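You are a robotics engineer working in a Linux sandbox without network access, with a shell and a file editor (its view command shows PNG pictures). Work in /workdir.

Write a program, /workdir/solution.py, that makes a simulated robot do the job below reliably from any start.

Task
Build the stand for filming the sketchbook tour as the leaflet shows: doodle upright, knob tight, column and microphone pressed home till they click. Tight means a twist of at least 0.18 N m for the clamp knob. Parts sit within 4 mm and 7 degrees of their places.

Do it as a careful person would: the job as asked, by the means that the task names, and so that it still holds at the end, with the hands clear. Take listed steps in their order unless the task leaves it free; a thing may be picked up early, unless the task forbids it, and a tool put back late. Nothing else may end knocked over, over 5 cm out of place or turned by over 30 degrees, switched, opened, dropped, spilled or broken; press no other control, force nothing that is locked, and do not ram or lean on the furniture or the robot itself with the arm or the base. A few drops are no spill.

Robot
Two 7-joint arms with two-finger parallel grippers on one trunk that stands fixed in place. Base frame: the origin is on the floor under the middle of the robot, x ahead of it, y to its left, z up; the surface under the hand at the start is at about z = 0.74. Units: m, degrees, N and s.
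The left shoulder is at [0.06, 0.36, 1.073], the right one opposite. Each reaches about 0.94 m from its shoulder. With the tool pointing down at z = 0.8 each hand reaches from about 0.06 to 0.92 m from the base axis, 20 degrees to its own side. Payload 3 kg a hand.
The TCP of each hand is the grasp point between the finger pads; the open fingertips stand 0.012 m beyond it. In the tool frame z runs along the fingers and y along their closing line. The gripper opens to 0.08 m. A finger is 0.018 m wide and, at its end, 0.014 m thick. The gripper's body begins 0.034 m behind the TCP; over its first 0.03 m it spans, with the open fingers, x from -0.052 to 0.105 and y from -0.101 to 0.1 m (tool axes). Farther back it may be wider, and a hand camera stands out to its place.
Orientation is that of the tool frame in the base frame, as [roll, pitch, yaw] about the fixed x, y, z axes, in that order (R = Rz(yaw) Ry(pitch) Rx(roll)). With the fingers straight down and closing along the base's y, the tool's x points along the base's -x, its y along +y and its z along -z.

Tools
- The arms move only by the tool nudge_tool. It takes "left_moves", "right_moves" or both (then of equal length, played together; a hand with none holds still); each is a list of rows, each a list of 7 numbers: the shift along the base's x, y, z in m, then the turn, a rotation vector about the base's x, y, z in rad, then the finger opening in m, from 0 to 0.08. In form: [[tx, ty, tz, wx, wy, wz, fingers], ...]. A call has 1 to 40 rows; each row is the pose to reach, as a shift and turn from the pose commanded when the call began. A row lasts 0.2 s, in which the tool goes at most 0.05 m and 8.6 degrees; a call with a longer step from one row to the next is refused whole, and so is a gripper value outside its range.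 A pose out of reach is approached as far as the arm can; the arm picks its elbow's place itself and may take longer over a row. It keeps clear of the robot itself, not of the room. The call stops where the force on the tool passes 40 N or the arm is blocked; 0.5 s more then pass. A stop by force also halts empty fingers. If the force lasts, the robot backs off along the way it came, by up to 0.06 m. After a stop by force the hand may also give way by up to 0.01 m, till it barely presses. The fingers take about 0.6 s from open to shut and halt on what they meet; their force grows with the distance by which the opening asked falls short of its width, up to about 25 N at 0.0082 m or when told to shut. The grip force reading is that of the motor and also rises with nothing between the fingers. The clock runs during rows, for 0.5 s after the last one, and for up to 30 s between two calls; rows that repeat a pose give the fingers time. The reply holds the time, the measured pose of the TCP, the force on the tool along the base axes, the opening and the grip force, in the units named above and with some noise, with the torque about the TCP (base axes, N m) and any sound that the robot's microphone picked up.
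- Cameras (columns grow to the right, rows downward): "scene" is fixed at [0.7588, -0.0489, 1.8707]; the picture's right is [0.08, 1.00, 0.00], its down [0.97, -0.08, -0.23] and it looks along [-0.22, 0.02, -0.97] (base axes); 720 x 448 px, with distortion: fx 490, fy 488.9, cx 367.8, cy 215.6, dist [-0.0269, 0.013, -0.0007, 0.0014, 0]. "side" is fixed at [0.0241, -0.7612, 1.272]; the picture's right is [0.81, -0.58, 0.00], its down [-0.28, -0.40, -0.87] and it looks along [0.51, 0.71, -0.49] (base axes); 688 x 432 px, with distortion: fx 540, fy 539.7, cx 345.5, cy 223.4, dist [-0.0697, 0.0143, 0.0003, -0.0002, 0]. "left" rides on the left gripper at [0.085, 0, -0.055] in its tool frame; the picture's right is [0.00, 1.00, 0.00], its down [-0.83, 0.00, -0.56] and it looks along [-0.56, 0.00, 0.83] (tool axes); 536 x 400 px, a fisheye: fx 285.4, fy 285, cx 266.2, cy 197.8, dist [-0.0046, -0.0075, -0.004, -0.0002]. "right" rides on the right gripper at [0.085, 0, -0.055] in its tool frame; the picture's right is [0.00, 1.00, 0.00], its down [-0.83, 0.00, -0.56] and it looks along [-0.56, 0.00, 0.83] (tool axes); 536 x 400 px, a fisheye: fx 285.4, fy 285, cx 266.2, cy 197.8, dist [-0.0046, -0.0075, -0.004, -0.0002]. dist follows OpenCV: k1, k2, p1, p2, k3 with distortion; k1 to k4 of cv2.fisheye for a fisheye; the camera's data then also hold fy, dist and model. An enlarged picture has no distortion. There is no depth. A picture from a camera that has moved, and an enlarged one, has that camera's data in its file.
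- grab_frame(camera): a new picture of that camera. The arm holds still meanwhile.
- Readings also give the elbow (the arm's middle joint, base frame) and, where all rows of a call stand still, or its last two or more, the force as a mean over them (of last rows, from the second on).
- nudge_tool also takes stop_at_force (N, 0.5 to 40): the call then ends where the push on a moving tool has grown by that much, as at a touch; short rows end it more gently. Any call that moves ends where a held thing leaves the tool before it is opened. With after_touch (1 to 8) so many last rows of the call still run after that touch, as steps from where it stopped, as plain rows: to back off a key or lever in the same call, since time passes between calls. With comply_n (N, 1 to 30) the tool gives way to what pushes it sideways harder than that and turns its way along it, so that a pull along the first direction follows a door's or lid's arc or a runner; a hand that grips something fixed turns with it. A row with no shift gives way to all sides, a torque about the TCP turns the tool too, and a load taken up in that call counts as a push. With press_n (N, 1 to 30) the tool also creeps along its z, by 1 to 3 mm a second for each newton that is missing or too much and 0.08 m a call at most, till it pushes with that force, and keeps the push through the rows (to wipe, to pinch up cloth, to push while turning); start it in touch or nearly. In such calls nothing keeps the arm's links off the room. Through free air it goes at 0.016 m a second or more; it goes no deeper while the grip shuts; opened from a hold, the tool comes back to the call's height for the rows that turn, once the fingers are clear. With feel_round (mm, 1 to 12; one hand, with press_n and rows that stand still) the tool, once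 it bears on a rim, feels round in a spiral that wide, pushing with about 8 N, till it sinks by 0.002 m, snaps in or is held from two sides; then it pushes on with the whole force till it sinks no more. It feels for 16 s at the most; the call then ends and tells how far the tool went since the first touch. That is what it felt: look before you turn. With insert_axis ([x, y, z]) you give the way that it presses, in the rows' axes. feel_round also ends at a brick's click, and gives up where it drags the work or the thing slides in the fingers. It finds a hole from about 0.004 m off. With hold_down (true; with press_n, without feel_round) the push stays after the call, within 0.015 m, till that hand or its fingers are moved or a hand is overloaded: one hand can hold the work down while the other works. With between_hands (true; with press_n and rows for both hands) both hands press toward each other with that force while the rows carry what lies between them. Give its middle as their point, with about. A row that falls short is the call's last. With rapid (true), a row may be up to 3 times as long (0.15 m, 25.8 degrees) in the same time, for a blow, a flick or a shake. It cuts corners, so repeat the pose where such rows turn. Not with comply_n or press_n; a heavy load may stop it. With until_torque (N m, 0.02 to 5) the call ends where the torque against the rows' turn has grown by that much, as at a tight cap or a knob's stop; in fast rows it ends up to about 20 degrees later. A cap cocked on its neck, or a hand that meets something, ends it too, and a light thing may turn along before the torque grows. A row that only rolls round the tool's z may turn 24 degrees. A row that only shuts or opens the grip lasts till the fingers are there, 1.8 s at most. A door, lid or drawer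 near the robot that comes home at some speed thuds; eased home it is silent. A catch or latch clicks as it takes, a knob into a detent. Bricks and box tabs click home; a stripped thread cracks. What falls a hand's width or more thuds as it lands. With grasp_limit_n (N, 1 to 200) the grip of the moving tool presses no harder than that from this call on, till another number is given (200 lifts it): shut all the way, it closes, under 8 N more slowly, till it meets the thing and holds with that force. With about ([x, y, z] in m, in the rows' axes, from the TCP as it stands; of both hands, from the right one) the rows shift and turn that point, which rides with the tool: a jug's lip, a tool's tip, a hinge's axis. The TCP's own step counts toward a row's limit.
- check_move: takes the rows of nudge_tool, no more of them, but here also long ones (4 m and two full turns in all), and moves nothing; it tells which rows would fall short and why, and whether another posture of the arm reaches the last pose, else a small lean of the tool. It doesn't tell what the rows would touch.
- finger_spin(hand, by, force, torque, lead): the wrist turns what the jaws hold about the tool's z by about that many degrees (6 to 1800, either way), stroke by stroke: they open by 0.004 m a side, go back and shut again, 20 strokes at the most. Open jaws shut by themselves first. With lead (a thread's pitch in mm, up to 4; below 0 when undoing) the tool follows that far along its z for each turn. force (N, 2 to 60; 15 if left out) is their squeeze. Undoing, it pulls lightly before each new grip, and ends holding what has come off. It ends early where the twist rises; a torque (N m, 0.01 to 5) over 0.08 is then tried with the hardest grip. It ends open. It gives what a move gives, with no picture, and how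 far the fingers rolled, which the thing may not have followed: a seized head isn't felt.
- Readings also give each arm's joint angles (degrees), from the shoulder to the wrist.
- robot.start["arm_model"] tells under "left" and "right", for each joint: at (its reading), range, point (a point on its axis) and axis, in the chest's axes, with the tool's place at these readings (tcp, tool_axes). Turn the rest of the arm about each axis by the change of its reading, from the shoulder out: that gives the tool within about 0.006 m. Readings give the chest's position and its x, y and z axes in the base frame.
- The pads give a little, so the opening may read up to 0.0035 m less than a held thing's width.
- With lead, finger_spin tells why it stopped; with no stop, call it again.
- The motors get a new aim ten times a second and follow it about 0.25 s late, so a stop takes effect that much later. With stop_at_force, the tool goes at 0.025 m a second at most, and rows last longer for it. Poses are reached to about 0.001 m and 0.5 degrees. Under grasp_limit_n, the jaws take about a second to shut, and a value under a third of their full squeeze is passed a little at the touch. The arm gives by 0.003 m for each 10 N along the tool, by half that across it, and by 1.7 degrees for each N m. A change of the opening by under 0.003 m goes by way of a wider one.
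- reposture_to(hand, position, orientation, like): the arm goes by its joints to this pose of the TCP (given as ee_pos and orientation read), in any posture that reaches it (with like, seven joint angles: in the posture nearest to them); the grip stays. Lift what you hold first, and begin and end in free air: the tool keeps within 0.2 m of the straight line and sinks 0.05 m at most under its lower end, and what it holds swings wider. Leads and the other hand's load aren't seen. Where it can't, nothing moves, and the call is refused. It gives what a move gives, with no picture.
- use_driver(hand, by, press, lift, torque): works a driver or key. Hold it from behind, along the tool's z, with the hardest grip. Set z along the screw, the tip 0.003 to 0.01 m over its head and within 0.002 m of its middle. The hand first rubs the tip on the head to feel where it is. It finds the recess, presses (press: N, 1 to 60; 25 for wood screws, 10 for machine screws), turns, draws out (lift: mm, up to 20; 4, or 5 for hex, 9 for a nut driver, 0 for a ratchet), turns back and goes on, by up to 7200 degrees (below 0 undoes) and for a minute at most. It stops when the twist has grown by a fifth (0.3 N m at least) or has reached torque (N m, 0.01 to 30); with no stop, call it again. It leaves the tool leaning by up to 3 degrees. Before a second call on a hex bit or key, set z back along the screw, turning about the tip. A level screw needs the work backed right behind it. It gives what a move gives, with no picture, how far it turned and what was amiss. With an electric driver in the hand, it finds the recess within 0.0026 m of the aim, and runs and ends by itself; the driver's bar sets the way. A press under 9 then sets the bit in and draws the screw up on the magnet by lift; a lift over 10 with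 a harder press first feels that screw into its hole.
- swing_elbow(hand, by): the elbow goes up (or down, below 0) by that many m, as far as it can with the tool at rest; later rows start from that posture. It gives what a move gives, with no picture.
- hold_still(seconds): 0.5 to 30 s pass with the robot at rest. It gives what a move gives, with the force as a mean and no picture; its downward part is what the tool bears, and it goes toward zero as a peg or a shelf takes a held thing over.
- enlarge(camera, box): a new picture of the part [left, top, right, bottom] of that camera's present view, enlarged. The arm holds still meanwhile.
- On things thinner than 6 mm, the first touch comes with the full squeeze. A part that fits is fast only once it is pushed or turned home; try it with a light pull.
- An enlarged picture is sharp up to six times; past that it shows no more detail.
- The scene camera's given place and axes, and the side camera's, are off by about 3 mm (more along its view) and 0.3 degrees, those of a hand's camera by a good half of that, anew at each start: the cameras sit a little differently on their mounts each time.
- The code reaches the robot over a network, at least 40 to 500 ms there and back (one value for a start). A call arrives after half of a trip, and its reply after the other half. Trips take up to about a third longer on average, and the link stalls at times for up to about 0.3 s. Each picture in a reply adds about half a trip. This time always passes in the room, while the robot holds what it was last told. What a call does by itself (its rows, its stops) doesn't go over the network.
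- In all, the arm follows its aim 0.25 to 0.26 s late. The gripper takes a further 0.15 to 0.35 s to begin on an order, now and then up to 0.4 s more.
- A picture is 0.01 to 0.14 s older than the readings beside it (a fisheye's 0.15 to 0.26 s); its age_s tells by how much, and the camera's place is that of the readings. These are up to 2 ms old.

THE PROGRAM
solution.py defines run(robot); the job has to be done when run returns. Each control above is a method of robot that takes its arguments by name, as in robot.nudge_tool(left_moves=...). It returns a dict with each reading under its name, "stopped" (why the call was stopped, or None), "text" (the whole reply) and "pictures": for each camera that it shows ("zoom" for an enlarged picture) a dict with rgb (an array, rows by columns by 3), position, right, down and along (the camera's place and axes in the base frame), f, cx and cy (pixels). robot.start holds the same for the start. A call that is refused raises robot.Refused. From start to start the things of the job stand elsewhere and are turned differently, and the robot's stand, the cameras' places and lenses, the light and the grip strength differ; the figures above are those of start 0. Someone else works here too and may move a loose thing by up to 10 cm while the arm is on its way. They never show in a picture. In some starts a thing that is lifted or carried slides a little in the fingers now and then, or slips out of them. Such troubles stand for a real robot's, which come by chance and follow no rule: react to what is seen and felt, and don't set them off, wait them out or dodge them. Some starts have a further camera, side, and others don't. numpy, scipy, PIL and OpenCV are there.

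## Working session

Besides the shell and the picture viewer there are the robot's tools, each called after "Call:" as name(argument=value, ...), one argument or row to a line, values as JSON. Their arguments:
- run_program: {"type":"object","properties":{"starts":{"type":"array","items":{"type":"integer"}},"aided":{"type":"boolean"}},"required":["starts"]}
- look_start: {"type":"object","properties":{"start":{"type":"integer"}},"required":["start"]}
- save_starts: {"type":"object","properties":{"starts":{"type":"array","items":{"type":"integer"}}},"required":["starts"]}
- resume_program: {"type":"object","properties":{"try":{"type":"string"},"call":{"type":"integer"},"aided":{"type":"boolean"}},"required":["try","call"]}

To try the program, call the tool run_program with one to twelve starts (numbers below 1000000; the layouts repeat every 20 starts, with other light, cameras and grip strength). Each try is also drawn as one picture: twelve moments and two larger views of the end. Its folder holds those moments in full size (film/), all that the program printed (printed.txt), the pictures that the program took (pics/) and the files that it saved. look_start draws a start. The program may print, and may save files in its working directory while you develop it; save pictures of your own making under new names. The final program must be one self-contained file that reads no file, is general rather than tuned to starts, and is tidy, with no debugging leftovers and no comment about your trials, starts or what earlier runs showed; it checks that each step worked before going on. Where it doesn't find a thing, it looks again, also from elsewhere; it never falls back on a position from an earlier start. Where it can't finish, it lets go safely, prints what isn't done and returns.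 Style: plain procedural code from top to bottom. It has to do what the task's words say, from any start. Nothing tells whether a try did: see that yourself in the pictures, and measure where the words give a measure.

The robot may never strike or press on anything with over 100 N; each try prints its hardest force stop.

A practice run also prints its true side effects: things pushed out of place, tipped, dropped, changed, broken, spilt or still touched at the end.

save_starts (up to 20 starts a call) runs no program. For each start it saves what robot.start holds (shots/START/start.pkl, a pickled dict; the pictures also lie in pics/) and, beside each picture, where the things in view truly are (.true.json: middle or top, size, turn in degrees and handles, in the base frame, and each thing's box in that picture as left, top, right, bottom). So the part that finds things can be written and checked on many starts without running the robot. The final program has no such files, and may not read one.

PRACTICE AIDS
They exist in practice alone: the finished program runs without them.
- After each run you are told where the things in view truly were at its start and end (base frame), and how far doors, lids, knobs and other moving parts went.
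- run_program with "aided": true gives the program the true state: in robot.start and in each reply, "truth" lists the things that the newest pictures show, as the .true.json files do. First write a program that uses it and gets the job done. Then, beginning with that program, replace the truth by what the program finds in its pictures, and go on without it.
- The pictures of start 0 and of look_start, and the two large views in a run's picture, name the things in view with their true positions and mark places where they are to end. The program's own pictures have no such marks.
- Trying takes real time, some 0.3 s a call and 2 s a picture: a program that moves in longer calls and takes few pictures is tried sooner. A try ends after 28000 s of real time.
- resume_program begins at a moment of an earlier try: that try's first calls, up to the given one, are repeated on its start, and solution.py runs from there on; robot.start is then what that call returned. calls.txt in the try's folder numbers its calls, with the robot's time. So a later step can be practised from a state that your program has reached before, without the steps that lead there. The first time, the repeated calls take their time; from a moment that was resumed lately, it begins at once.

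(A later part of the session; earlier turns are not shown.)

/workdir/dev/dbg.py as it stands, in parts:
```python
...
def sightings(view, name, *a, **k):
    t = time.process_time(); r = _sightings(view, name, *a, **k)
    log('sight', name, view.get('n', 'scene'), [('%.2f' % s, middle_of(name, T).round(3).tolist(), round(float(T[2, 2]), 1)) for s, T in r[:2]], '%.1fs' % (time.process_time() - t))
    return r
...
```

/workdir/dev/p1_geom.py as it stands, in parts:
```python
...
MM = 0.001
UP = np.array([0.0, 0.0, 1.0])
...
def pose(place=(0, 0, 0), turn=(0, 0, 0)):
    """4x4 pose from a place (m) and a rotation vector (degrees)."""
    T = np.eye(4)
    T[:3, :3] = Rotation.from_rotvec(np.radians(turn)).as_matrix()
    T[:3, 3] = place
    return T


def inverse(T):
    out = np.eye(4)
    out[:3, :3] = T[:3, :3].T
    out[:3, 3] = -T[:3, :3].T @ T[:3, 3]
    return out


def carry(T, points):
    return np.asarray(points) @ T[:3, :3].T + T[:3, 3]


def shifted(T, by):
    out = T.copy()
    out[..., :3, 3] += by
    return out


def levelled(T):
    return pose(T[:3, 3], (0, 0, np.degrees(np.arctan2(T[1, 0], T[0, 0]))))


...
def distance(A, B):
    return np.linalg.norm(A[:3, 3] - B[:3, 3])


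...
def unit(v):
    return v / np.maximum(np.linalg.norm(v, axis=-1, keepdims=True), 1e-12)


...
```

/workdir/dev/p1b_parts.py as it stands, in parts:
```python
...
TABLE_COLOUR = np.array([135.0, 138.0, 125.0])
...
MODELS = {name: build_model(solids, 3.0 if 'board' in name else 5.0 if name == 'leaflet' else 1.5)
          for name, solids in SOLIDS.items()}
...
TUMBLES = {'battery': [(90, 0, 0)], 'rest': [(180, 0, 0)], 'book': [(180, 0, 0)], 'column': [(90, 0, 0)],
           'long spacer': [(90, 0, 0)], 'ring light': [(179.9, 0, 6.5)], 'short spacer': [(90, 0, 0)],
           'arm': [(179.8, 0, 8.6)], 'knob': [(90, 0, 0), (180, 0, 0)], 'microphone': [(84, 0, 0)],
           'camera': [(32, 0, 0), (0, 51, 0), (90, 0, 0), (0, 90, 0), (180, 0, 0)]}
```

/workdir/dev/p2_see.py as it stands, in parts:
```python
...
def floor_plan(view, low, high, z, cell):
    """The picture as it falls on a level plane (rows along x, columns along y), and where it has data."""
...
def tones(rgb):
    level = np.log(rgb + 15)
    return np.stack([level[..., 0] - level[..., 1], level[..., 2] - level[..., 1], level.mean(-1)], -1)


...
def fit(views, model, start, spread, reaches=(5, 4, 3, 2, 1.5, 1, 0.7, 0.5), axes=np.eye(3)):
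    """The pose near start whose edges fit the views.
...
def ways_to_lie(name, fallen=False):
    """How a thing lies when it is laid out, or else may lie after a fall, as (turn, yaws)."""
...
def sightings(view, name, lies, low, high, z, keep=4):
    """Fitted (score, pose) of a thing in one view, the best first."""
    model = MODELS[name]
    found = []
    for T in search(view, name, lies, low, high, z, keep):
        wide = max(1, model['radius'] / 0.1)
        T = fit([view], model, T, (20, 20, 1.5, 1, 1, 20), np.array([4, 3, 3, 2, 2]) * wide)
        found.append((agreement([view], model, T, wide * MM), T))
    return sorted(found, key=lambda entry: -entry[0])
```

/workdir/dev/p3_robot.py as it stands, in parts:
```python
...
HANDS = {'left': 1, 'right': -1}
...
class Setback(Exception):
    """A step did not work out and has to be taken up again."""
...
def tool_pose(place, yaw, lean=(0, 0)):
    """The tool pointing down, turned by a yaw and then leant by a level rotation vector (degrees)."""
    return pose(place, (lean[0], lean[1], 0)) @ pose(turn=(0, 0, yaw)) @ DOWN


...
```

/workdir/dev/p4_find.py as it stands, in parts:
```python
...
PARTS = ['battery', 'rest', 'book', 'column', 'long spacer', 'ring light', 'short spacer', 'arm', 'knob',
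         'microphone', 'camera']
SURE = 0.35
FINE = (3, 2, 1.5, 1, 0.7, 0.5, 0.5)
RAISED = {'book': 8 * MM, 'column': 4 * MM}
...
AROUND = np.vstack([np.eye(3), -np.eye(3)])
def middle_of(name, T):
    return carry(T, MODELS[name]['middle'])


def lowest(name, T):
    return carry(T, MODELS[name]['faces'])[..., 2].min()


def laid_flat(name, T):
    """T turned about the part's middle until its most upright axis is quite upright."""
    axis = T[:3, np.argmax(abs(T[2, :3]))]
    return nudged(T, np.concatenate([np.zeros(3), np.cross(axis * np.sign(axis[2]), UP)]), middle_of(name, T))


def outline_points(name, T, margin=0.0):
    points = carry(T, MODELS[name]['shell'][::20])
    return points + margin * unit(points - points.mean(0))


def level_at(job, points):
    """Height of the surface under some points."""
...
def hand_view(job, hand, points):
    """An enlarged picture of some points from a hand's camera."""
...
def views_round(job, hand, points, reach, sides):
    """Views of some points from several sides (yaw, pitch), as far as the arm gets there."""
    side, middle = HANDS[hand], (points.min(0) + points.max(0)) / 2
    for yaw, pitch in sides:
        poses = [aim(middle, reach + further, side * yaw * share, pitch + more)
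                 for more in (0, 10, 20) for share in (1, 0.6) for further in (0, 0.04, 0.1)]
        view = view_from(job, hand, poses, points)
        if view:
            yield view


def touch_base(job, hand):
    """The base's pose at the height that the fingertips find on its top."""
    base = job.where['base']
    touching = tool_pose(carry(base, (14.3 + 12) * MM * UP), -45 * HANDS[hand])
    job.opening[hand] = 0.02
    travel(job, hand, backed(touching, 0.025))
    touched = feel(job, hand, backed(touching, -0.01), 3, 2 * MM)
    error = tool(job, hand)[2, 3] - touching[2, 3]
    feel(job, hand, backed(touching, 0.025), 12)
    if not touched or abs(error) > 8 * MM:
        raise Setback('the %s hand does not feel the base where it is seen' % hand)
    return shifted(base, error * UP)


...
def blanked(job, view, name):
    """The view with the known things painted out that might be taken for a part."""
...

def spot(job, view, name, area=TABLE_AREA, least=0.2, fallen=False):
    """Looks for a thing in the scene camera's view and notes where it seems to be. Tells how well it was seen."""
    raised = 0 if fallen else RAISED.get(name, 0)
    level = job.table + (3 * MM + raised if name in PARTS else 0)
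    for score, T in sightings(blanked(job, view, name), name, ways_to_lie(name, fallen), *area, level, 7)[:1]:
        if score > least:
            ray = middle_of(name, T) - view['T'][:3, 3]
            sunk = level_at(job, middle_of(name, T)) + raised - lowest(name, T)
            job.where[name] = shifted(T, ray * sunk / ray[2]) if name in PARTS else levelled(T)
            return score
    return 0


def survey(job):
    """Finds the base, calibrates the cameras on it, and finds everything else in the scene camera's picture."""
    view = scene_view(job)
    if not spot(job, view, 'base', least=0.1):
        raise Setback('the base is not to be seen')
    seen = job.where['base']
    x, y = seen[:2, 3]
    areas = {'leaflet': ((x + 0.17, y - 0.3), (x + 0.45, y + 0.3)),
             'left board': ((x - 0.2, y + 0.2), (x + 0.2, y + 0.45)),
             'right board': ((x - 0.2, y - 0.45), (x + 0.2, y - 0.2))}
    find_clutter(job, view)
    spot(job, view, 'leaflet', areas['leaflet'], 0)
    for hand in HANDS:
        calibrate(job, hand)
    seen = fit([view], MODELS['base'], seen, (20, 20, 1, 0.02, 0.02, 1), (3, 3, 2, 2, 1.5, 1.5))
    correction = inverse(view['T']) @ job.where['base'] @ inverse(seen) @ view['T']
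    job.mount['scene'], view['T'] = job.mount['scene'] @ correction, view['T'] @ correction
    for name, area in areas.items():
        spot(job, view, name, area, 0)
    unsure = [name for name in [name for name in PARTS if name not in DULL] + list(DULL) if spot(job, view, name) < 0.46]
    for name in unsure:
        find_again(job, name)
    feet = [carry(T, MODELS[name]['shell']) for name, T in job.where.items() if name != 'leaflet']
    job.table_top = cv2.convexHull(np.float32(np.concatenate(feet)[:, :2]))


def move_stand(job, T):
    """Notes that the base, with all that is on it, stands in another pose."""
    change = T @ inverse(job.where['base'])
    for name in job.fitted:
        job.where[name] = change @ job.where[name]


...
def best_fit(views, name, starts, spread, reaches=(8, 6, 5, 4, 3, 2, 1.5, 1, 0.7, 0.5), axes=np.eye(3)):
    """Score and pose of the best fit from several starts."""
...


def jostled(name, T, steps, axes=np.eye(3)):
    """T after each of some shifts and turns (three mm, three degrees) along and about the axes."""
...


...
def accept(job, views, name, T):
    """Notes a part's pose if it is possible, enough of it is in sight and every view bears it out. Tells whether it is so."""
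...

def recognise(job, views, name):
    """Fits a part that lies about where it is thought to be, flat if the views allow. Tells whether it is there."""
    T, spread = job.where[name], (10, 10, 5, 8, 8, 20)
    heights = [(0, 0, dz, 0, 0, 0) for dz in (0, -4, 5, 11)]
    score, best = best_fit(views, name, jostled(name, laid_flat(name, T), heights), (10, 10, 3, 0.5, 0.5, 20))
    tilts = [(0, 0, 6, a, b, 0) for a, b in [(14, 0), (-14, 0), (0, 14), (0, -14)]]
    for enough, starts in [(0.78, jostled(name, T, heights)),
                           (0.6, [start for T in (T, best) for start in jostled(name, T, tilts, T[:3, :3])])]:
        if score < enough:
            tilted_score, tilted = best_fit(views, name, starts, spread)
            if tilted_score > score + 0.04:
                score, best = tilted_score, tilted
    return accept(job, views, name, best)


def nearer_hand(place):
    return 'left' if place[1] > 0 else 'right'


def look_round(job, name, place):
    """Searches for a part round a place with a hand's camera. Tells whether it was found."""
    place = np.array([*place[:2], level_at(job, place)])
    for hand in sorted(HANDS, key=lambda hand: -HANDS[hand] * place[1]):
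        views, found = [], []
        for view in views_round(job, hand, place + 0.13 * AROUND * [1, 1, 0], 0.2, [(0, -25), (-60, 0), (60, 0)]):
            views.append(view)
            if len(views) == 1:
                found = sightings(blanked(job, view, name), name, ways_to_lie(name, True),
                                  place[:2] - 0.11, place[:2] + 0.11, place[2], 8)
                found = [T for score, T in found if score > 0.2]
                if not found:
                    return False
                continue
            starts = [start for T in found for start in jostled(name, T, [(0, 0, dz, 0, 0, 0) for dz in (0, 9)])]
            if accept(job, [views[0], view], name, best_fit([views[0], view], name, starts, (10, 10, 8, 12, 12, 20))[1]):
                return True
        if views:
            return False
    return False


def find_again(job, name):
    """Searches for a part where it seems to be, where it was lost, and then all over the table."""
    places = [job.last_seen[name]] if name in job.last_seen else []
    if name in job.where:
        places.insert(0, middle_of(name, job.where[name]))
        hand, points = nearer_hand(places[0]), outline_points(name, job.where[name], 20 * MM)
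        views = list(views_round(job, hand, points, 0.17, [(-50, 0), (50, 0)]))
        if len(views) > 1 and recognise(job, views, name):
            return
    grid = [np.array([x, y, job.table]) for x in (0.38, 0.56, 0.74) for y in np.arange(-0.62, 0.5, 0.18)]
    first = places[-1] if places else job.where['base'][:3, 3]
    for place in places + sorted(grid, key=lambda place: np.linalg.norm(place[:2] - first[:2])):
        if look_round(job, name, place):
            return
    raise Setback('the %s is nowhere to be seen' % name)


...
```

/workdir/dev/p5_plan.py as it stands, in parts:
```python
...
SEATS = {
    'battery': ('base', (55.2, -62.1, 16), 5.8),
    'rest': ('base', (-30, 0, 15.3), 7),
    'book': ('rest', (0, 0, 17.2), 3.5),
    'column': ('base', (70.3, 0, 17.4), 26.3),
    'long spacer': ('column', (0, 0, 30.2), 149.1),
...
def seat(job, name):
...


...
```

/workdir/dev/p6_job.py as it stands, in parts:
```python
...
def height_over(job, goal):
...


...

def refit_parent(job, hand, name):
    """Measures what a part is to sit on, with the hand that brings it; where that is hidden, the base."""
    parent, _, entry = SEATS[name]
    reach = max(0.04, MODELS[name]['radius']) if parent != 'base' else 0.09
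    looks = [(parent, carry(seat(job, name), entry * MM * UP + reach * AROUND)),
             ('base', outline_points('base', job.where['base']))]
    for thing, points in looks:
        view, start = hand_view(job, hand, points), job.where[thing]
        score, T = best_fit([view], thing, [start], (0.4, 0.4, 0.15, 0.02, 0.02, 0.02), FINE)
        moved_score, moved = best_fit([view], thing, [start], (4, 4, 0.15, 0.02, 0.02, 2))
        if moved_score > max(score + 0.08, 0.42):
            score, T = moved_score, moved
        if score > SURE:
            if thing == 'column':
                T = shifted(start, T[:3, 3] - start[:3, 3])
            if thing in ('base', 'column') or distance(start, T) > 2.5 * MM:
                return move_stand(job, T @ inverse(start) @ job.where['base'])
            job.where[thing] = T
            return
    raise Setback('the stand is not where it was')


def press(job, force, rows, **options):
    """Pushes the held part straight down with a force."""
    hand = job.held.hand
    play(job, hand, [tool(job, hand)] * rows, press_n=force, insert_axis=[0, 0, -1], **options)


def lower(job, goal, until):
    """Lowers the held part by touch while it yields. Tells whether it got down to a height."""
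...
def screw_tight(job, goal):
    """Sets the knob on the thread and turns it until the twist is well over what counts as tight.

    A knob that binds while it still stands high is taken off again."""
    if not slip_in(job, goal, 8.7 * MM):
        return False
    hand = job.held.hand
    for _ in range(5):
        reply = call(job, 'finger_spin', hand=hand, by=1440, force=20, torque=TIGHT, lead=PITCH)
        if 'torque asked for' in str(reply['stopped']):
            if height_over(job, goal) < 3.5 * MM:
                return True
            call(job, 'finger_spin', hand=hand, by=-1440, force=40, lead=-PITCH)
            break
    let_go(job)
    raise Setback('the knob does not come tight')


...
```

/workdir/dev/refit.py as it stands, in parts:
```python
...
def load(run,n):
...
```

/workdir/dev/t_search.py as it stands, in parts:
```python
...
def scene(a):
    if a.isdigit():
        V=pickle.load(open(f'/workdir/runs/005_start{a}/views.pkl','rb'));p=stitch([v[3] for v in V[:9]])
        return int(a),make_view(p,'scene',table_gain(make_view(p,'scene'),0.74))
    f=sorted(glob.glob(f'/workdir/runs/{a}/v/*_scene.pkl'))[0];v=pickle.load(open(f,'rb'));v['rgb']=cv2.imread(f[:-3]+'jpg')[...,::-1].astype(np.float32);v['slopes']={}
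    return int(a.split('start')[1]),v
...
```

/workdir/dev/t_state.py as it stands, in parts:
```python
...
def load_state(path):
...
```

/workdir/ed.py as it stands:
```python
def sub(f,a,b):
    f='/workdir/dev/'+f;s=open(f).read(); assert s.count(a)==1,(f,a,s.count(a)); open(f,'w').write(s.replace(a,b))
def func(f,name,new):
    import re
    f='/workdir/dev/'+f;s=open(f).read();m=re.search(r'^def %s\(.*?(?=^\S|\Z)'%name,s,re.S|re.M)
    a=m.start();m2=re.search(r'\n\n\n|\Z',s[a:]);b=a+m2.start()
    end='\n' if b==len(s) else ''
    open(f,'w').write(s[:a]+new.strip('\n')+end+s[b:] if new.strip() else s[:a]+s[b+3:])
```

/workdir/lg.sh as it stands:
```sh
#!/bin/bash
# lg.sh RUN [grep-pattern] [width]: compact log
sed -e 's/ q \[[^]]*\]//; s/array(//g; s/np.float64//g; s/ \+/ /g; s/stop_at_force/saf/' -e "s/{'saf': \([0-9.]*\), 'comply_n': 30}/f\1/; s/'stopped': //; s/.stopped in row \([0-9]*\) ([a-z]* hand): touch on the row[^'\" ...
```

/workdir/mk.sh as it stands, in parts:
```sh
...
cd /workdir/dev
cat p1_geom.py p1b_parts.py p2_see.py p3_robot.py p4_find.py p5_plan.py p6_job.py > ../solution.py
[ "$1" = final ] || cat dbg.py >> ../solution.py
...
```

```bash
cd /workdir; cp -r dev /tmp/dev_bak_3; cat > /tmp/e1.py <<'EOF'
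from ed import *
# 1 touch
sub('p4_find.py',"touching = tool_pose(carry(base, (14.3 + 12) * MM * UP), -45 * HANDS[hand])","touching = tool_pose(carry(base, FELT_TOP * UP), -45 * HANDS[hand])")
sub('p4_find.py',"SURE = 0.35\n","FELT_TOP = 28.3 * MM    # the TCP over the table when the fingertips touch the base\nSURE = 0.35\n")
sub('p5_plan.py',"'rest': ('base', (-30, 0, 15.3), 7),","'rest': ('base', (-30, 0, 15.8), 7),")
# 2 boards
sub('p2_see.py',"T = fit([view], model, T, (20, 20, 1.5, 1, 1, 20), np.array([4, 3, 3, 2, 2]) * wide)",
"spread = (20, 20, 1.5, 1, 1, 20) if name in TUMBLES else (20, 20, 0.02, 0.005, 0.005, 20)\n        T = fit([view], model, T, spread, np.array([4, 3, 3, 2, 2]) * wide)")
sub('p4_find.py',"""            sunk = level_at(job, middle_of(name, T)) + raised - lowest(name, T)
            job.where[name] = shifted(T, ray * sunk / ray[2]) if name in PARTS else levelled(T)
""","""            sunk = (level_at(job, middle_of(name, T)) + raised if name in PARTS else job.table) - lowest(name, T)
            job.where[name] = shifted(T if name in PARTS else levelled(T), ray * sunk / ray[2])
""")
# 3 views
sub('p4_find.py',"for more in (0, 10, 20) for share in (1, 0.6)","for more in (0, 10, -12, 20, -25) for share in (1, 0.6)")
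# 4 knob
sub('p6_job.py',"if height_over(job, goal) < 3.5 * MM:\n                return True","if height_over(job, goal) < 4.5 * MM:\n                return True")
EOF
PYTHONPATH=. python3 /tmp/e1.py; ./lg.sh 016_start24 'refit_parent|SETBACK|=====' 170 | head -70; ./lg.sh 016_start25 'refit_parent|SETBACK|=====|recognise column' 170 | sed -n 1,60p
```

```text
===== battery at call 49 cpu 66
fit refit_parent base v [68] x1 score 0.61 moved [-0.03 0.31 0.03] [-0. -0. 0.] err [0.2 0.8 1.9]
fit refit_parent base v [68] x1 score 0.63 moved [-0.19 0.33 0.09] [-0. -0. 0.26] err [0. 0.8 2.]
===== rest at call 83 cpu 68
fit refit_parent base v [100] x1 score 0.45 moved [-0.07 -0.37 0.11] [0. 0. -0.] err [0.1 0.4 2.]
fit refit_parent base v [100] x1 score 0.48 moved [0.05 -0.72 0.18] [-0. 0. -0.01] err [0.2 0.1 2.1]
===== book at call 106 cpu 74
fit refit_parent rest v [124] x1 score 0.66 moved [-0.12 0.07 0.01] [-0. -0. -0.] err [-0. -0.5 1.7]
fit refit_parent rest v [124] x1 score 0.66 moved [-0.17 0.09 0.01] [-0. 0. 0.04] err [-0.1 -0.5 1.7]
===== column at call 129 cpu 79
fit refit_parent base v [157] x1 score 0.28 moved [-0.41 -0.04 -0.] [0. 0. -0.] err [-0.5 -0.5 2.1]
fit refit_parent base v [157] x1 score 0.30 moved [-2.11 -6.2 0.03] [-0. 0. 1.12] err [-2.2 -6.7 2.1]
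fit refit_parent base v [158] x1 score 0.29 moved [-0.49 -0.04 -0.03] [0. 0. -0.] err [-0.6 -0.5 2.]
fit refit_parent base v [158] x1 score 0.29 moved [-1.48 -6.06 0.02] [-0. 0. 1.01] err [-1.5 -6.5 2.1]
SETBACK the stand is not where it was
fit refit_parent base v [211] x1 score 0.29 moved [-0.47 -0.03 -0.01] [0. 0. -0.] err [-0.6 -0.3 2.]
fit refit_parent base v [211] x1 score 0.31 moved [-1.14 -7.6 0.03] [-0. 0. 0.07] err [-1.3 -7.9 2.1]
fit refit_parent base v [212] x1 score 0.30 moved [-0.56 0.04 -0.06] [0. 0. -0.] err [-0.7 -0.2 2.]
fit refit_parent base v [212] x1 score 0.28 moved [-0.96 -7.26 -0.] [-0. 0. 0.57] err [-1.1 -7.5 2.1]
SETBACK the stand is not where it was
fit refit_parent base v [288] x1 score 0.34 moved [-0.86 0.24 -0.09] [0. 0. -0.] err [-1.1 -0.2 2.]
fit refit_parent base v [288] x1 score 0.56 moved [-0.81 5.41 -0.05] [0. 0. -0.21] err [-1. 5. 2.1]
===== long spacer at call 311 cpu 238
fit refit_parent column v [331] x1 score 0.20 moved [0.02 -0.07 0.] [0. 0. 0.] err [-0.7 4.7 2.3]
fit refit_parent column v [331] x1 score 0.37 moved [-0.54 -2.02 0.] [0. 0. -0.01] err [-1.3 2.7 2.3]
fit refit_parent base v [332] x1 score 0.24 moved [-0.26 0.04 0.] [-0. -0. 0.] err [-1.3 5. 2.1]
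fit refit_parent base v [332] x1 score 0.74 moved [-0.32 -4.53 -0.03] [-0. 0. 0.15] err [-1.4 0.5 2.]
===== ring light at call 337 cpu 241
fit refit_parent column v [354] x1 score 0.06 moved [-0.01 0.15 0.] [0. 0. -0.] err [-1.1 0.6 2.3]
fit refit_parent column v [354] x1 score 0.31 moved [2.59 0.84 0.] [-0. 0. -0.05] err [1.5 1.2 2.3]
fit refit_parent base v [355] x1 score 0.68 moved [2.44 -0.08 -0.13] [0. -0.01 0.01] err [1.1 0.4 1.9]
fit refit_parent base v [355] x1 score 0.70 moved [2.6 -0.09 -0.12] [0. -0. 0.01] err [1.2 0.4 1.9]
===== short spacer at call 362 cpu 247
fit refit_parent column v [380] x1 score 0.41 moved [-0.57 -0.03 -0.] [0. -0. -0.] err [0.8 0.3 2.2]
fit refit_parent column v [380] x1 score 0.46 moved [-1.31 -0.15 0.] [-0. -0. 0.24] err [0.1 0.2 2.2]
===== arm at call 385 cpu 250
fit refit_parent column v [405] x1 score 0.27 moved [0.13 -0.03 -0.] [0. -0. 0.] err [0.9 0.3 2.2]
fit refit_parent column v [405] x1 score 0.22 moved [-2.28 -0.52 0.] [0. -0. -0.08] err [-1.5 -0.2 2.2]
fit refit_parent base v [406] x1 score 0.78 moved [-0.18 -0.93 -0.22] [-0. -0. 0.] err [0.3 -0.6 1.7]
fit refit_parent base v [406] x1 score 0.78 moved [-0.21 -0.99 -0.24] [0. -0. 0.05] err [0.3 -0.6 1.7]
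===== knob at call 413 cpu 259
fit refit_parent column v [439] x1 score 0.20 moved [-0.15 0.01 -0.01] [-0. -0. 0.] err [0.5 -0.6 1.9]
fit refit_parent column v [439] x1 score 0.45 moved [-0.66 1.19 0.] [-0. -0. 0.02] err [-0. 0.5 1.9]
===== microphone at call 446 cpu 278
fit refit_parent arm v [463] x1 score 0.56 moved [0.52 0.08 0.01] [0. 0. -0.] err [-0.7 0.7 1.5]
fit refit_parent arm v [463] x1 score 0.60 moved [0.89 0.04 0.02] [0. 0. -0.47] err [-0.3 0.6 1.5]
===== camera at call 470 cpu 279
fit refit_parent arm v [489] x1 score 0.67 moved [0.07 -0.11 0.01] [-0. 0. 0.] err [-1.1 0.5 1.5]
fit refit_parent arm v [489] x1 score 0.67 moved [0.04 -0.44 0.01] [-0. 0. -0.33] err [-1.1 0.1 1.5]
===== battery at call 49 cpu 54
fit refit_parent base v [69] x1 score 0.65 moved [0.01 -0.26 0.12] [-0. -0. -0.] err [0.2 0.4 1.9]
fit refit_parent base v [69] x1 score 0.65 moved [-0.09 -0.29 0.14] [-0. -0. 0.1] err [0.1 0.3 1.9]
===== rest at call 74 cpu 56
fit refit_parent base v [94] x1 score 0.49 moved [-0.09 0.06 0.13] [0. 0. -0.] err [0.1 0.4 2.1]
fit refit_parent base v [94] x1 score 0.49 moved [-0.14 0.23 0.1] [-0. 0. -0.11] err [0.1 0.6 2.]
===== book at call 99 cpu 66
SETBACK no grip takes the book toward its place
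fit refit_parent rest v [136] x1 score 0.67 moved [0.04 -0.21 -0.02] [0. -0. 0.] err [-0.8 0.2 1.6]
fit refit_parent rest v [136] x1 score 0.67 moved [-0.03 -0.26 -0.] [0. -0. 0.13] err [-0.9 0.1 1.7]
===== column at call 141 cpu 85
fit recognise column v [152] x4 score 0.64 moved [-0.14 -2.72 0.2] [0. -0.42 -0.19] err [0.8 -1.4 2.2]
fit recognise column v [152] x4 score 0.73 moved [2.51 -0.43 -6.85] [2.43 -6.89 0.71] err [3.4 0.9 -4.8]
fit recognise column v [152, 155] x4 score 0.62 moved [-2.31 -1.32 6.16] [-0.04 -0.4 -1.04] err [1.1 -0.4 1.3]
fit recognise column v [152, 155] x4 score 0.62 moved [-1.5 -0.71 4.41] [-2.61 -0.61 -1.01] err [1.9 0.2 -0.4]
fit recognise column v [152, 155, 158] x4 score 0.62 moved [-0.28 -0.55 0.8] [-0.02 -0.43 -0.01] err [0.9 -1. 2.1]
fit recognise column v [152, 155, 158] x4 score 0.62 moved [0.07 -0.37 0.39] [-0.23 -2.7 -0.05] err [1.2 -0.8 1.7]
fit refit_parent base v [170] x1 score 0.34 moved [-0.5 -0.14 0.] [0. 0. -0.] err [-0. -0.7 2.]
fit refit_parent base v [170] x1 score 0.35 moved [-0.67 -3.73 -0.01] [0. 0. -0.61] err [-0.2 -4.3 2.]
fit refit_parent base v [171] x1 score 0.34 moved [-0.52 -0.09 -0.03] [0. 0. -0.] err [-0. -0.6 2.]
fit refit_parent base v [171] x1 score 0.31 moved [-0.69 -3.75 -0.03] [0. 0. -0.41] err [-0.2 -4.3 2.]
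SETBACK the stand is not where it was
fit recognise column v [194, 197] x4 score 0.56 moved [0.36 1.71 -4.84] [1.07 -0.88 -0.09] err [0.8 1.2 0.5]
fit recognise column v [194, 197] x4 score 0.59 moved [0.41 1.5 -5.28] [2.04 -1.55 0.28] err [0.9 1. 0.1]
fit recognise column v [194, 197] x8 score 0.35 moved [1.97 3.3 -5.91] [-6.66 2.95 -0.47] err [-1.8 -1.5 -0.5]
fit recognise column v [209] x4 score 0.56 moved [-0.09 -1.34 -0.4] [-0.22 -0.11 1.45] err [0.7 -0.2 0.1]
fit recognise column v [209] x4 score 0.57 moved [-2.07 3.55 -5.39] [15.18 16.66 1.46] err [-1.3 4.7 -4.9]
fit recognise column v [209] x8 score 0.63 moved [0.52 6.73 -7.05] [7.16 21.79 2.93] err [-2.9 3.6 -6.7]
SETBACK the column is not where it was
fit recognise column v [224, 227] x4 score 0.58 moved [0.02 -1.11 1.19] [1.11 -0.54 -0.07] err [0.8 0.1 1.7]
fit recognise column v [224, 227] x4 score 0.58 moved [-0.14 -1.17 1.22] [1.39 1.02 0.16] err [0.7 -0. 1.7]
fit recognise column v [224, 227] x8 score 0.32 moved [2.33 1.27 -2.86] [-7.26 0.71 -1.1] err [-1.1 -1.8 -2.5]
fit recognise column v [236] x4 score 0.56 moved [0. -0.18 -1.78] [-0.24 -0.12 1.5] err [0.8 -0.1 -0.1]
fit recognise column v [236] x4 score 0.57 moved [0.41 -1.24 -0.67] [-4.33 -2.51 1.55] err [1.2 -1.2 1.]
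fit recognise column v [236] x8 score 0.61 moved [0.41 7.86 -8.46] [8.02 21.95 3.05] err [-3. 3.7 -6.9]
SETBACK the column is not where it was
fit recognise column v [251, 254] x4 score 0.56 moved [-0.02 -0.22 -0.1] [1.05 -0.51 -0.07] err [0.8 -0.2 1.6]
fit recognise column v [251, 254] x4 score 0.54 moved [-0.35 -0.44 -0.07] [1.25 0.61 0.19] err [0.5 -0.4 1.6]
fit recognise column v [251, 254] x8 score 0.26 moved [1.82 1.88 -1.59] [-5.17 -1.08 -0.9] err [-1.6 -2.3 -0.]
fit recognise column v [263] x4 score 0.56 moved [-0.04 0.08 -1.57] [-0.22 -0.12 1.62] err [0.8 -0.1 0.]
fit recognise column v [263] x4 score 0.59 moved [0.89 -1.94 1.73] [-5.69 -2.63 2.06] err [1.7 -2.1 3.3]
fit recognise column v [263] x8 score 0.54 moved [0.77 7.66 -8.06] [4.91 19.24 2.5] err [-2.7 3.3 -6.6]
fit recognise column v [263, 266] x4 score 0.53 moved [0.48 0.15 0.96] [0.57 -0.74 -0.84] err [1.3 0.1 1.]
fit recognise column v [263, 266] x4 score 0.49 moved [-0.13 -0.97 0.25] [-0.89 -4.27 -1.09] err [0.6 -1.1 0.3]
fit recognise column v [263, 266] x8 score 0.56 moved [2.39 1.65 0.15] [-10.98 4.96 -1.83] err [-1. -2.8 0.2]
fit recognise column v [263, 266, 269] x4 score 0.56 moved [-0.6 -0.67 -0.53] [0.46 -0.64 -0.15] err [0.7 -0.6 0.5]
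fit recognise column v [263, 266, 269] x4 score 0.55 moved [-0.23 -0.61 -0.22] [-0.33 -2.39 -0.31] err [1. -0.5 0.8]
fit recognise column v [263, 266, 269] x8 score 0.53 moved [1.89 1.54 -0.56] [-10.31 6.99 -0.69] err [-1. -2.7 0.3]
fit refit_parent base v [282] x1 score 0.36 moved [-0.34 -0.08 -0.01] [0. 0. -0.] err [0.1 -0.6 2.]
fit refit_parent base v [282] x1 score 0.34 moved [-0.28 -3.88 -0.01] [0. 0. -0.6] err [0.2 -4.4 2.]
===== long spacer at call 289 cpu 160
fit refit_parent column v [333] x1 score 0.63 moved [-0.23 0.04 0.] [0. 0. -0.] err [0.2 -0.5 2.2]
fit refit_parent column v [333] x1 score 0.57 moved [-1.73 0.09 -0.] [0. -0. -0.43] err [-1.3 -0.4 2.2]
===== ring light at call 339 cpu 171
fit refit_parent column v [362] x1 score 0.37 moved [0.21 -0.04 -0.] [0. -0. -0.] err [0.4 -0.5 2.2]
fit refit_parent column v [362] x1 score 0.59 moved [1.4 0.72 -0.] [-0. 0. 0.4] err [1.6 0.2 2.2]
===== short spacer at call 367 cpu 177
fit refit_parent column v [387] x1 score 0.41 moved [-0.65 -0.08 -0.01] [0. -0. -0.] err [0.9 0.2 2.2]
fit refit_parent column v [387] x1 score 0.38 moved [-1.42 0.93 0.] [-0. -0. 0.35] err [0.1 1.2 2.2]
===== arm at call 392 cpu 179
```

```bash
cd /workdir; for r in 015_start21 015_start25 016_start23 016_start25 016_start27; do echo "== $r"; ./lg.sh $r '' 150 | grep -B3 -A60 'slipped' | grep -E -B2 'slipped' | cut -c1-130; ./lg.sh $r '' 170 | grep -A60 'slipped' | grep -E '^sight|^plan' | head -14; done
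```

```text
== 015_start21
fit measure_grip long spacer v [180] x1 score 0.77 moved [-0.02 0.45 0.03] [0.03 -0.26 0.04] err [-1.1 2. 3.3]
 #181 t357.6 r 13 f12 [670.4 -438.6 842.3 116.1 -40.3 -19.9] F [0.1, -0.6, 0.6] o 0.0001 {'stopped in row 12 (right hand): the hel
SETBACK the long spacer slipped out of the fingers
--
 #237 t470.9 r 13 f12 [501. 228.4 808.8 176.7 -1. -15.4] F [0.0, 0.0, -0.8] o 0.015 
 #239 t474.9 r 23 [537.7 95.9 1009.1 177.9 -0.9 -15.7] F [0.0, -2.1, -0.3] o 0.0 {'stopped in row 14 (right hand): the held thing 
SETBACK the ring light slipped out of the fingers
--
 #303 t612.0 r 13 f12 [666.8 -528.2 819.3 -83.4 -0.2 -0.4] F [-0.4, -0.2, -0.2] o 0.0255 
 #305 t615.9 r 30 [660.9 -452.1 1023.2 -53.3 -0.4 -0.2] F [-0.1, 1.0, -0.3] o 0.0 {'stopped in row 13 (right hand): the held thing
SETBACK the short spacer slipped out of the fingers
--
 #338 t662.8 r 13 f12 [668. -526.5 818.5 -81.9 0.1 0.3] F [-0.5, -0.2, -0.4] o 0.0256 
 #340 t665.7 r 31 [665.6 -524.1 1022. -80.8 0.1 0.] F [-1.1, -0.3, -0.4] o 0.0 {'stopped in row 9 (right hand): the held thing lef
SETBACK the short spacer slipped out of the fingers
--
 #398 t766.2 r 13 f12 [679.1 -335.5 800.7 -85.3 -0.1 -0.1] F [-0.1, -0.4, 0.3] o 0.0645 
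 #400 t771.1 r 30 [641.4 -274.9 1008.1 -16.9 0. -0.2] F [0.7, 0.1, 0.8] o 0.0 {'stopped in row 19 (right hand): the held thing lef
SETBACK the arm slipped out of the fingers
sight long spacer scene [('0.56', [0.671, -0.45, 0.775], 1.0), ('0.30', [0.652, -0.442, 0.758], 0.0)]
plan long spacer ('right', 'stand', 'cost 7.9', 'tcp', [-0. , 5.7, 60.7]), 'pick', [118., -40., -21.]), 'place', [90., -45., -0.]), 'fall', (0.0))
plan long spacer ('right', 'stand', 'cost 7.9', 'tcp', [-0. , 5.7, 60.7]), 'pick', [117., -40., -22.]), 'place', [90., -45., -0.]), 'fall', (0.0))
plan long spacer ('right', 'stand', 'cost 7.9', 'tcp', [-0. , 5.7, 60.7]), 'pick', [118., -40., -21.]), 'place', [90., -45., -0.]), 'fall', (0.0))
plan ring light ('right', 'stand', 'cost 4.0', 'tcp', [-40.8, -0. , 16.1]), 'pick', [176., -1., -15.]), 'place', [180., -0., -15.]), 'fall', (0.0))
plan ring light ('right', 'stand', 'cost 3.8', 'tcp', [-40.2, -0. , 13.7]), 'pick', [176., -1., -15.]), 'place', [180., -0., -15.]), 'fall', (3.0))
plan ring light ('right', 'stand', 'cost 3.8', 'tcp', [-40.2, -0. , 13.7]), 'pick', [176., -1., -15.]), 'place', [180., -0., -15.]), 'fall', (3.0))
sight ring light scene [('0.77', [0.473, 0.213, 0.757], 1.0), ('0.71', [0.474, 0.213, 0.751], -1.0)]
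plan ring light ('right', 'stand', 'cost 3.9', 'tcp', [-40.8, -0. , 16.1]), 'pick', [177., -1., -15.]), 'place', [180., -0., -15.]), 'fall', (0.0))
plan ring light ('right', 'stand', 'cost 3.7', 'tcp', [-40.2, -0. , 13.7]), 'pick', [178., -1., -15.]), 'place', [180., -0., -15.]), 'fall', (3.0))
plan ring light ('right', 'stand', 'cost 3.7', 'tcp', [-40.2, -0. , 13.7]), 'pick', [178., -1., -15.]), 'place', [180., -0., -15.]), 'fall', (3.0))
plan short spacer ('right', 'stand', 'cost 2.9', 'tcp', [0., -0., 38.]), 'pick', [-84., 0., 0.]), 'place', [90., 0., 0.]), 'fall', (0.0))
plan short spacer ('right', 'stand', 'cost 2.9', 'tcp', [0., -0., 38.]), 'pick', [-84., 0., 0.]), 'place', [90., 0., 0.]), 'fall', (0.0))
plan short spacer ('right', 'stand', 'cost 2.8', 'tcp', [0., -0., 30.]), 'pick', [-84., -0., -0.]), 'place', [90., 0., 0.]), 'fall', (7.5))
== 015_start25
 #120 t211.5 r 13 f12 [552.4 -224.6 810.5 86.2 -0.4 0.7] F [-0.2, 0.2, 0.2] o 0.0568 
 #122 t213.8 r 16 [566.8 -92.3 851.2 87.8 -0.8 0.4] F [0.5, 0.2, -0.4] o 0.0038 {'stopped in row 9 (right hand): the held thing le
SETBACK the rest slipped out of the fingers
--
fit measure_grip arm v [378] x1 score 0.60 moved [0.11 0.57 -0.09] [-0.11 -0.46 -0.04] err [-0.7 0.3 1.6]
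 #379 t666.5 r 13 f12 [696.9 -329.9 800.3 -26.3 0.9 3.6] F [-0.5, -0.7, 0.9] o 0.0003 {'stopped in row 11 (right hand): the held t
SETBACK the arm slipped out of the fingers
sight rest scene [('0.59', [0.557, -0.098, 0.754], 1.0), ('0.56', [0.558, -0.098, 0.752], -1.0)]
sight microphone scene [('0.77', [0.684, -0.086, 0.754], 0.1), ('0.58', [0.677, -0.091, 0.764], 1.0)]
plan rest ('right', 'stand', 'cost 1.4', 'tcp', [-0., 0., 16.]), 'pick', [95., 5., -0.]), 'place', [90., 0., 0.]), 'fall', (0.0))
plan rest ('right', 'stand', 'cost 2.2', 'tcp', [-0., 0., 14.]), 'pick', [96., 6., 9.]), 'place', [90., 0., 0.]), 'fall', (0.0))
plan rest ('right', 'stand', 'cost 1.4', 'tcp', [-0., 0., 16.]), 'pick', [95., 5., -1.]), 'place', [90., 0., 0.]), 'fall', (0.0))
plan rest ('right', 'stand', 'cost 1.4', 'tcp', [-0., 0., 16.]), 'pick', [95., 5., -0.]), 'place', [90., 0., 0.]), 'fall', (0.0))
sight arm scene [('0.72', [0.703, -0.333, 0.752], -1.0), ('0.70', [0.704, -0.334, 0.757], 1.0)]
sight arm 400 [('0.55', [0.702, -0.332, 0.756], 1.0), ('0.52', [0.7, -0.331, 0.746], -1.0)]
plan arm ('right', 'stand', 'cost 2.6', 'tcp', [-50. , 0. , 16.3]), 'pick', [-27., 0., 3.]), 'place', [180., -0., 0.]), 'fall', (0.0))
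plan arm ('right', 'stand', 'cost 1.8', 'tcp', [-50., 0., 14.]), 'pick', [-27., -0., 4.]), 'place', [180., -0., 0.]), 'fall', (0.0))
plan arm ('right', 'stand', 'cost 1.8', 'tcp', [-50., 0., 14.]), 'pick', [-27., 0., 3.]), 'place', [180., -0., 0.]), 'fall', (0.0))
== 016_start23
 #182 t359.5 l 13 f12 [811.3 64.6 838. -15.2 -2. -7.7] F [0.0, 0.1, -0.2] o 0.0256 
 #184 t367.3 l 30 [499.1 -180.1 847.4 -89.7 -7.8 0.1] F [0.7, -0.2, -0.1] o 0.0 {'stopped in row 30 (left hand): the held thing le
SETBACK the long spacer slipped out of the fingers
sight base scene [('0.54', [0.66, 0.051, 0.762], 1.0), ('0.34', [0.662, 0.049, 0.765], 1.0)]
sight long spacer scene [('0.53', [0.492, -0.115, 0.758], 0.0), ('0.25', [0.97, 0.346, 0.758], -0.0)]
plan long spacer ('left', 'stand', 'cost 8.0', 'tcp', [0. , 3.5, 52.]), 'pick', [-91., 35., 0.]), 'place', [-90., -60., -0.]), 'fall', (0.0))
plan long spacer ('left', 'stand', 'cost 8.0', 'tcp', [0. , 3.5, 52.]), 'pick', [-90., 36., -1.]), 'place', [-90., -60., -0.]), 'fall', (0.0))
plan long spacer ('left', 'stand', 'cost 8.0', 'tcp', [0. , 3.5, 52.]), 'pick', [-90., 36., -1.]), 'place', [-90., -60., -0.]), 'fall', (0.0))
plan ring light ('left', 'stand', 'cost 5.0', 'tcp', [-40.8, 0. , 16.1]), 'pick', [-180., 0., -15.]), 'place', [-180., 0., -15.]), 'fall', (0.0))
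== 016_start25
fit measure_grip arm v [406] x1 score 0.50 moved [-0.15 0.28 -0.2] [-0.04 0.18 -0.24] err [-0.5 0.3 1.5]
 #407 t749.3 r 13 f12 [707.9 -335.9 805.4 -26.3 1. 2.5] F [-0.8, 0.8, 0.3] o 0.0001 
SETBACK the arm slipped out of the fingers
sight arm scene [('0.73', [0.708, -0.335, 0.754], -1.0), ('0.70', [0.708, -0.336, 0.759], 1.0)]
sight arm 428 [('0.50', [0.707, -0.334, 0.756], 1.0), ('0.47', [0.705, -0.333, 0.746], -1.0)]
plan arm ('right', 'stand', 'cost 1.8', 'tcp', [-50., -0., 14.]), 'pick', [-23., -0., 3.]), 'place', [180., -0., -0.]), 'fall', (0.0))
plan arm ('right', 'stand', 'cost 1.7', 'tcp', [-50., -0., 14.]), 'pick', [-24., 0., 1.]), 'place', [180., -0., -0.]), 'fall', (0.0))
plan arm ('right', 'stand', 'cost 1.8', 'tcp', [-50., -0., 14.]), 'pick', [-23., 1., 3.]), 'place', [180., -0., -0.]), 'fall', (0.0))
plan knob ('left', 'stand', 'cost 0.8', 'tcp', [-0. , 0. , 14.7]), 'pick', [-87., 0., 0.]), 'place', [-60., -0., -0.]), 'fall', (0.0))
== 016_start27
fit measure_grip ring light v [195] x1 score 0.42 moved [0.33 -0.11 -0.05] [-0. 0.19 0.04] err [-0.6 0.3 3.2]
 #196 t359.6 l 13 f12 [564. 229.8 791.3 -76.4 14.2 3.3] F [0.4, 0.3, 1.1] o 0.0 {'stopped in row 9 (left hand): the held thing lef
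SETBACK the ring light slipped out of the fingers
sight ring light scene [('0.68', [0.569, 0.205, 0.756], 1.0), ('0.63', [0.569, 0.206, 0.751], -1.0)]
plan ring light ('left', 'stand', 'cost 3.5', 'tcp', [-40.2, -0. , 13.7]), 'pick', [-77., 14., 3.]), 'place', [-180., 0., -15.]), 'fall', (3.0))
plan ring light ('left', 'stand', 'cost 3.7', 'tcp', [-40.8, -0. , 16.1]), 'pick', [-77., 14., 3.]), 'place', [-180., 0., -15.]), 'fall', (0.0))
plan ring light ('left', 'stand', 'cost 3.5', 'tcp', [-40.2, -0. , 13.7]), 'pick', [-77., 14., 3.]), 'place', [-180., 0., -15.]), 'fall', (3.0))
plan short spacer ('right', 'stand', 'cost 2.3', 'tcp', [0., -0., 30.]), 'pick', [54., 0., 0.]), 'place', [90., -0., 0.]), 'fall', (7.5))
plan short spacer ('right', 'stand', 'cost 2.3', 'tcp', [0., -0., 30.]), 'pick', [54., -0., -0.]), 'place', [90., -0., 0.]), 'fall', (7.5))
plan short spacer ('right', 'stand', 'cost 2.3', 'tcp', [0., -0., 30.]), 'pick', [54., 0., -0.]), 'place', [90., -0., 0.]), 'fall', (7.5))
```

```bash
cd /workdir; cat > /tmp/e2.py <<'EOF'
from ed import *
func('p6_job.py','refit_parent','''
def refit_parent(job, hand, name):
    """Measures what a part is to sit on, with the hand that brings it; where that is hidden, the base.

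    A view that grazes the table cannot tell farther from higher, and is believed only across its line of sight."""
    parent, _, entry = SEATS[name]
    reach = max(0.04, MODELS[name]['radius']) if parent != 'base' else 0.09
    looks = [(parent, carry(seat(job, name), entry * MM * UP + reach * AROUND), SURE),
             ('base', outline_points('base', job.where['base']), 0.25)]
    for thing, points, enough in looks:
        view, start = hand_view(job, hand, points), job.where[thing]
        sight = unit(points.mean(0) - view['T'][:3, 3])
        grazing = max(0, 1 - 2 * sight[2] ** 2)
        axes = pose(turn=(0, 0, np.degrees(np.arctan2(sight[1], sight[0]))))[:3, :3]
        rest = 0.15 + 2 * grazing, 0.02, 0.02
        score, T = best_fit([view], thing, [start], (0.4 - 0.35 * grazing, 0.4, *rest, 0.02), FINE, axes)
        moved_score, moved = best_fit([view], thing, [start], (4 * (1.01 - grazing) ** 3, 4, *rest, 2), axes=axes)
        if moved_score > max(score + 0.08, 0.42):
            score, T = moved_score, moved
        if score > enough:
            T[2, 3] = start[2, 3]
            if thing == 'column':
                T = shifted(start, T[:3, 3] - start[:3, 3])
            if thing in ('base', 'column') or distance(start, T) > 2.5 * MM:
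                return move_stand(job, T @ inverse(start) @ job.where['base'])
            job.where[thing] = T
            return
    raise Setback('the stand is not where it was')
''')
func('p4_find.py','recognise','''
def recognise(job, views, name):
    """Fits a part that lies about where it is thought to be, flat if the views allow. Tells whether it is there.

    One view alone says little about tilt."""
    T, single = job.where[name], len(views) == 1
    level, loose = (10, 10, 3, 0.5, 0.5, 20), (10, 10, 5, 8, 8, 20)
    heights = [(0, 0, dz, 0, 0, 0) for dz in (0, -4, 5, 11)]
    tilts = [(0, 0, 6, a, b, 0) for a, b in [(14, 0), (-14, 0), (0, 14), (0, -14)]]
    score, best = best_fit(views, name, jostled(name, laid_flat(name, T), heights), level)
    trials = [(0.78, jostled(name, T, heights), level if single else loose),
              (SURE + 0.05 if single else 0.55, [start for T in (T, best) for start in jostled(name, T, tilts, T[:3, :3])], loose)]
    for enough, starts, spread in trials:
        if score < enough:
            tilted_score, tilted = best_fit(views, name, starts, spread)
            if tilted_score > score + 0.04 and lowest(name, tilted) > job.table - 4 * MM:
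                score, best = tilted_score, tilted
    return accept(job, views, name, best)
''')
func('p4_find.py','look_round','''
def look_round(job, name, place):
    """Searches for a part round a place with a hand's camera. Tells whether it was found."""
    place = np.array([*place[:2], level_at(job, place)])
    first = None
    for hand in sorted(HANDS, key=lambda hand: -HANDS[hand] * place[1]):
        for view in views_round(job, hand, place + 0.13 * AROUND * [1, 1, 0], 0.2, [(0, -25), (-60, 0), (60, 0)]):
            if first is None:
                first = view
                found = sightings(blanked(job, view, name), name, ways_to_lie(name, True),
                                  place[:2] - 0.11, place[:2] + 0.11, place[2], 8)
                starts = [start for score, T in found if score > 0.2
                          for start in jostled(name, T, [(0, 0, dz, 0, 0, 0) for dz in (0, 9)])]
                if not starts:
                    return False
            elif accept(job, [first, view], name, best_fit([first, view], name, starts, (10, 10, 8, 12, 12, 20))[1]):
                return True
        if first is not None and view is not first:
            break
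    return False
''')
sub('p4_find.py','''        hand, points = nearer_hand(places[0]), outline_points(name, job.where[name], 20 * MM)
        views = list(views_round(job, hand, points, 0.17, [(-50, 0), (50, 0)]))
        if len(views) > 1 and recognise(job, views, name):
            return
''','''        if look_closer(job, name):
            return
''')
sub('p4_find.py','''def find_again(job, name):''','''def look_closer(job, name):
    """Measures a part from two sides. Tells whether it is about where it is thought to be."""
    hand, points = nearer_hand(middle_of(name, job.where[name])), outline_points(name, job.where[name], 20 * MM)
    views = list(islice(views_round(job, hand, points, 0.17, [(-50, 0), (50, 0), (0, -25), (-100, 0)]), 2))
    return len(views) > 1 and recognise(job, views, name)


def find_again(job, name):''')
# table
sub('p4_find.py','''    feet = [carry(T, MODELS[name]['shell']) for name, T in job.where.items() if name != 'leaflet']
    job.table_top = cv2.convexHull(np.float32(np.concatenate(feet)[:, :2]))
''','''    job.table_top = find_table(job, view)
''')
sub('p4_find.py','''def spot(job, view, name,''','''def find_table(job, view):
    """The outline of the table top: round the large patches of its colour, the boards and the base."""
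    rgb, shown, grid = floor_plan(view, (0.2, -0.9), (0.95, 0.7), job.table, 5 * MM)
    bare = np.uint8(shown & (abs(tones(rgb) - tones(TABLE_COLOUR)) < (0.025, 0.04, 0.45)).all(-1))
    _, patches, sizes, _ = cv2.connectedComponentsWithStats(cv2.morphologyEx(bare, cv2.MORPH_OPEN, np.ones((7, 7))))
    large = 1 + np.flatnonzero(sizes[1:, 4] > max(400, 0.2 * sizes[1:, 4].max(initial=0)))
    feet = [carry(T, MODELS[name]['shell']) for name, T in job.where.items() if name == 'base' or 'board' in name]
    return cv2.convexHull(np.float32(np.concatenate(feet + [grid[np.isin(patches, large)]])[:, :2]))


def spot(job, view, name,''')
EOF
PYTHONPATH=. python3 /tmp/e2.py
cat > /tmp/t_tab.py <<'EOF'
exec(open('/workdir/dev/t_state.py').read())
import glob
ims=[]
for run in sorted(glob.glob('/workdir/runs/01[456]*'))[:15]:
    try:
        f=sorted(glob.glob(run+'/v/*_scene.pkl'))[0]; job=load_state(sorted(glob.glob(run+'/state_*_battery.pkl'))[0])
    except Exception as e: continue
    v=pickle.load(open(f,'rb')); v['rgb']=cv2.imread(f[:-3]+'jpg')[...,::-1].astype(np.float32); v['T']=v['T']@job.mount['scene']
    hull=find_table(job,v)
    rgb,shown,grid=floor_plan(v,(0.1,-1.0),(1.15,0.8),job.table,4*MM)
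    im=np.ascontiguousarray(np.uint8(np.clip(rgb,0,255))[...,::-1])
    cv2.polylines(im,[np.int32((hull[:,0,::-1]-(-1.0,0.1))/0.004)],True,(0,0,255),1)
    cv2.putText(im,run[-12:],(5,15),0,0.5,(0,255,255))
    ims.append(im)
while len(ims)%4: ims.append(0*ims[0])
cv2.imwrite('/tmp/tab.png',np.vstack([np.hstack(ims[k:k+4]) for k in range(0,len(ims),4)]))
EOF
OMP_NUM_THREADS=1 python3 /tmp/t_tab.py
```

```text
(no output)
```

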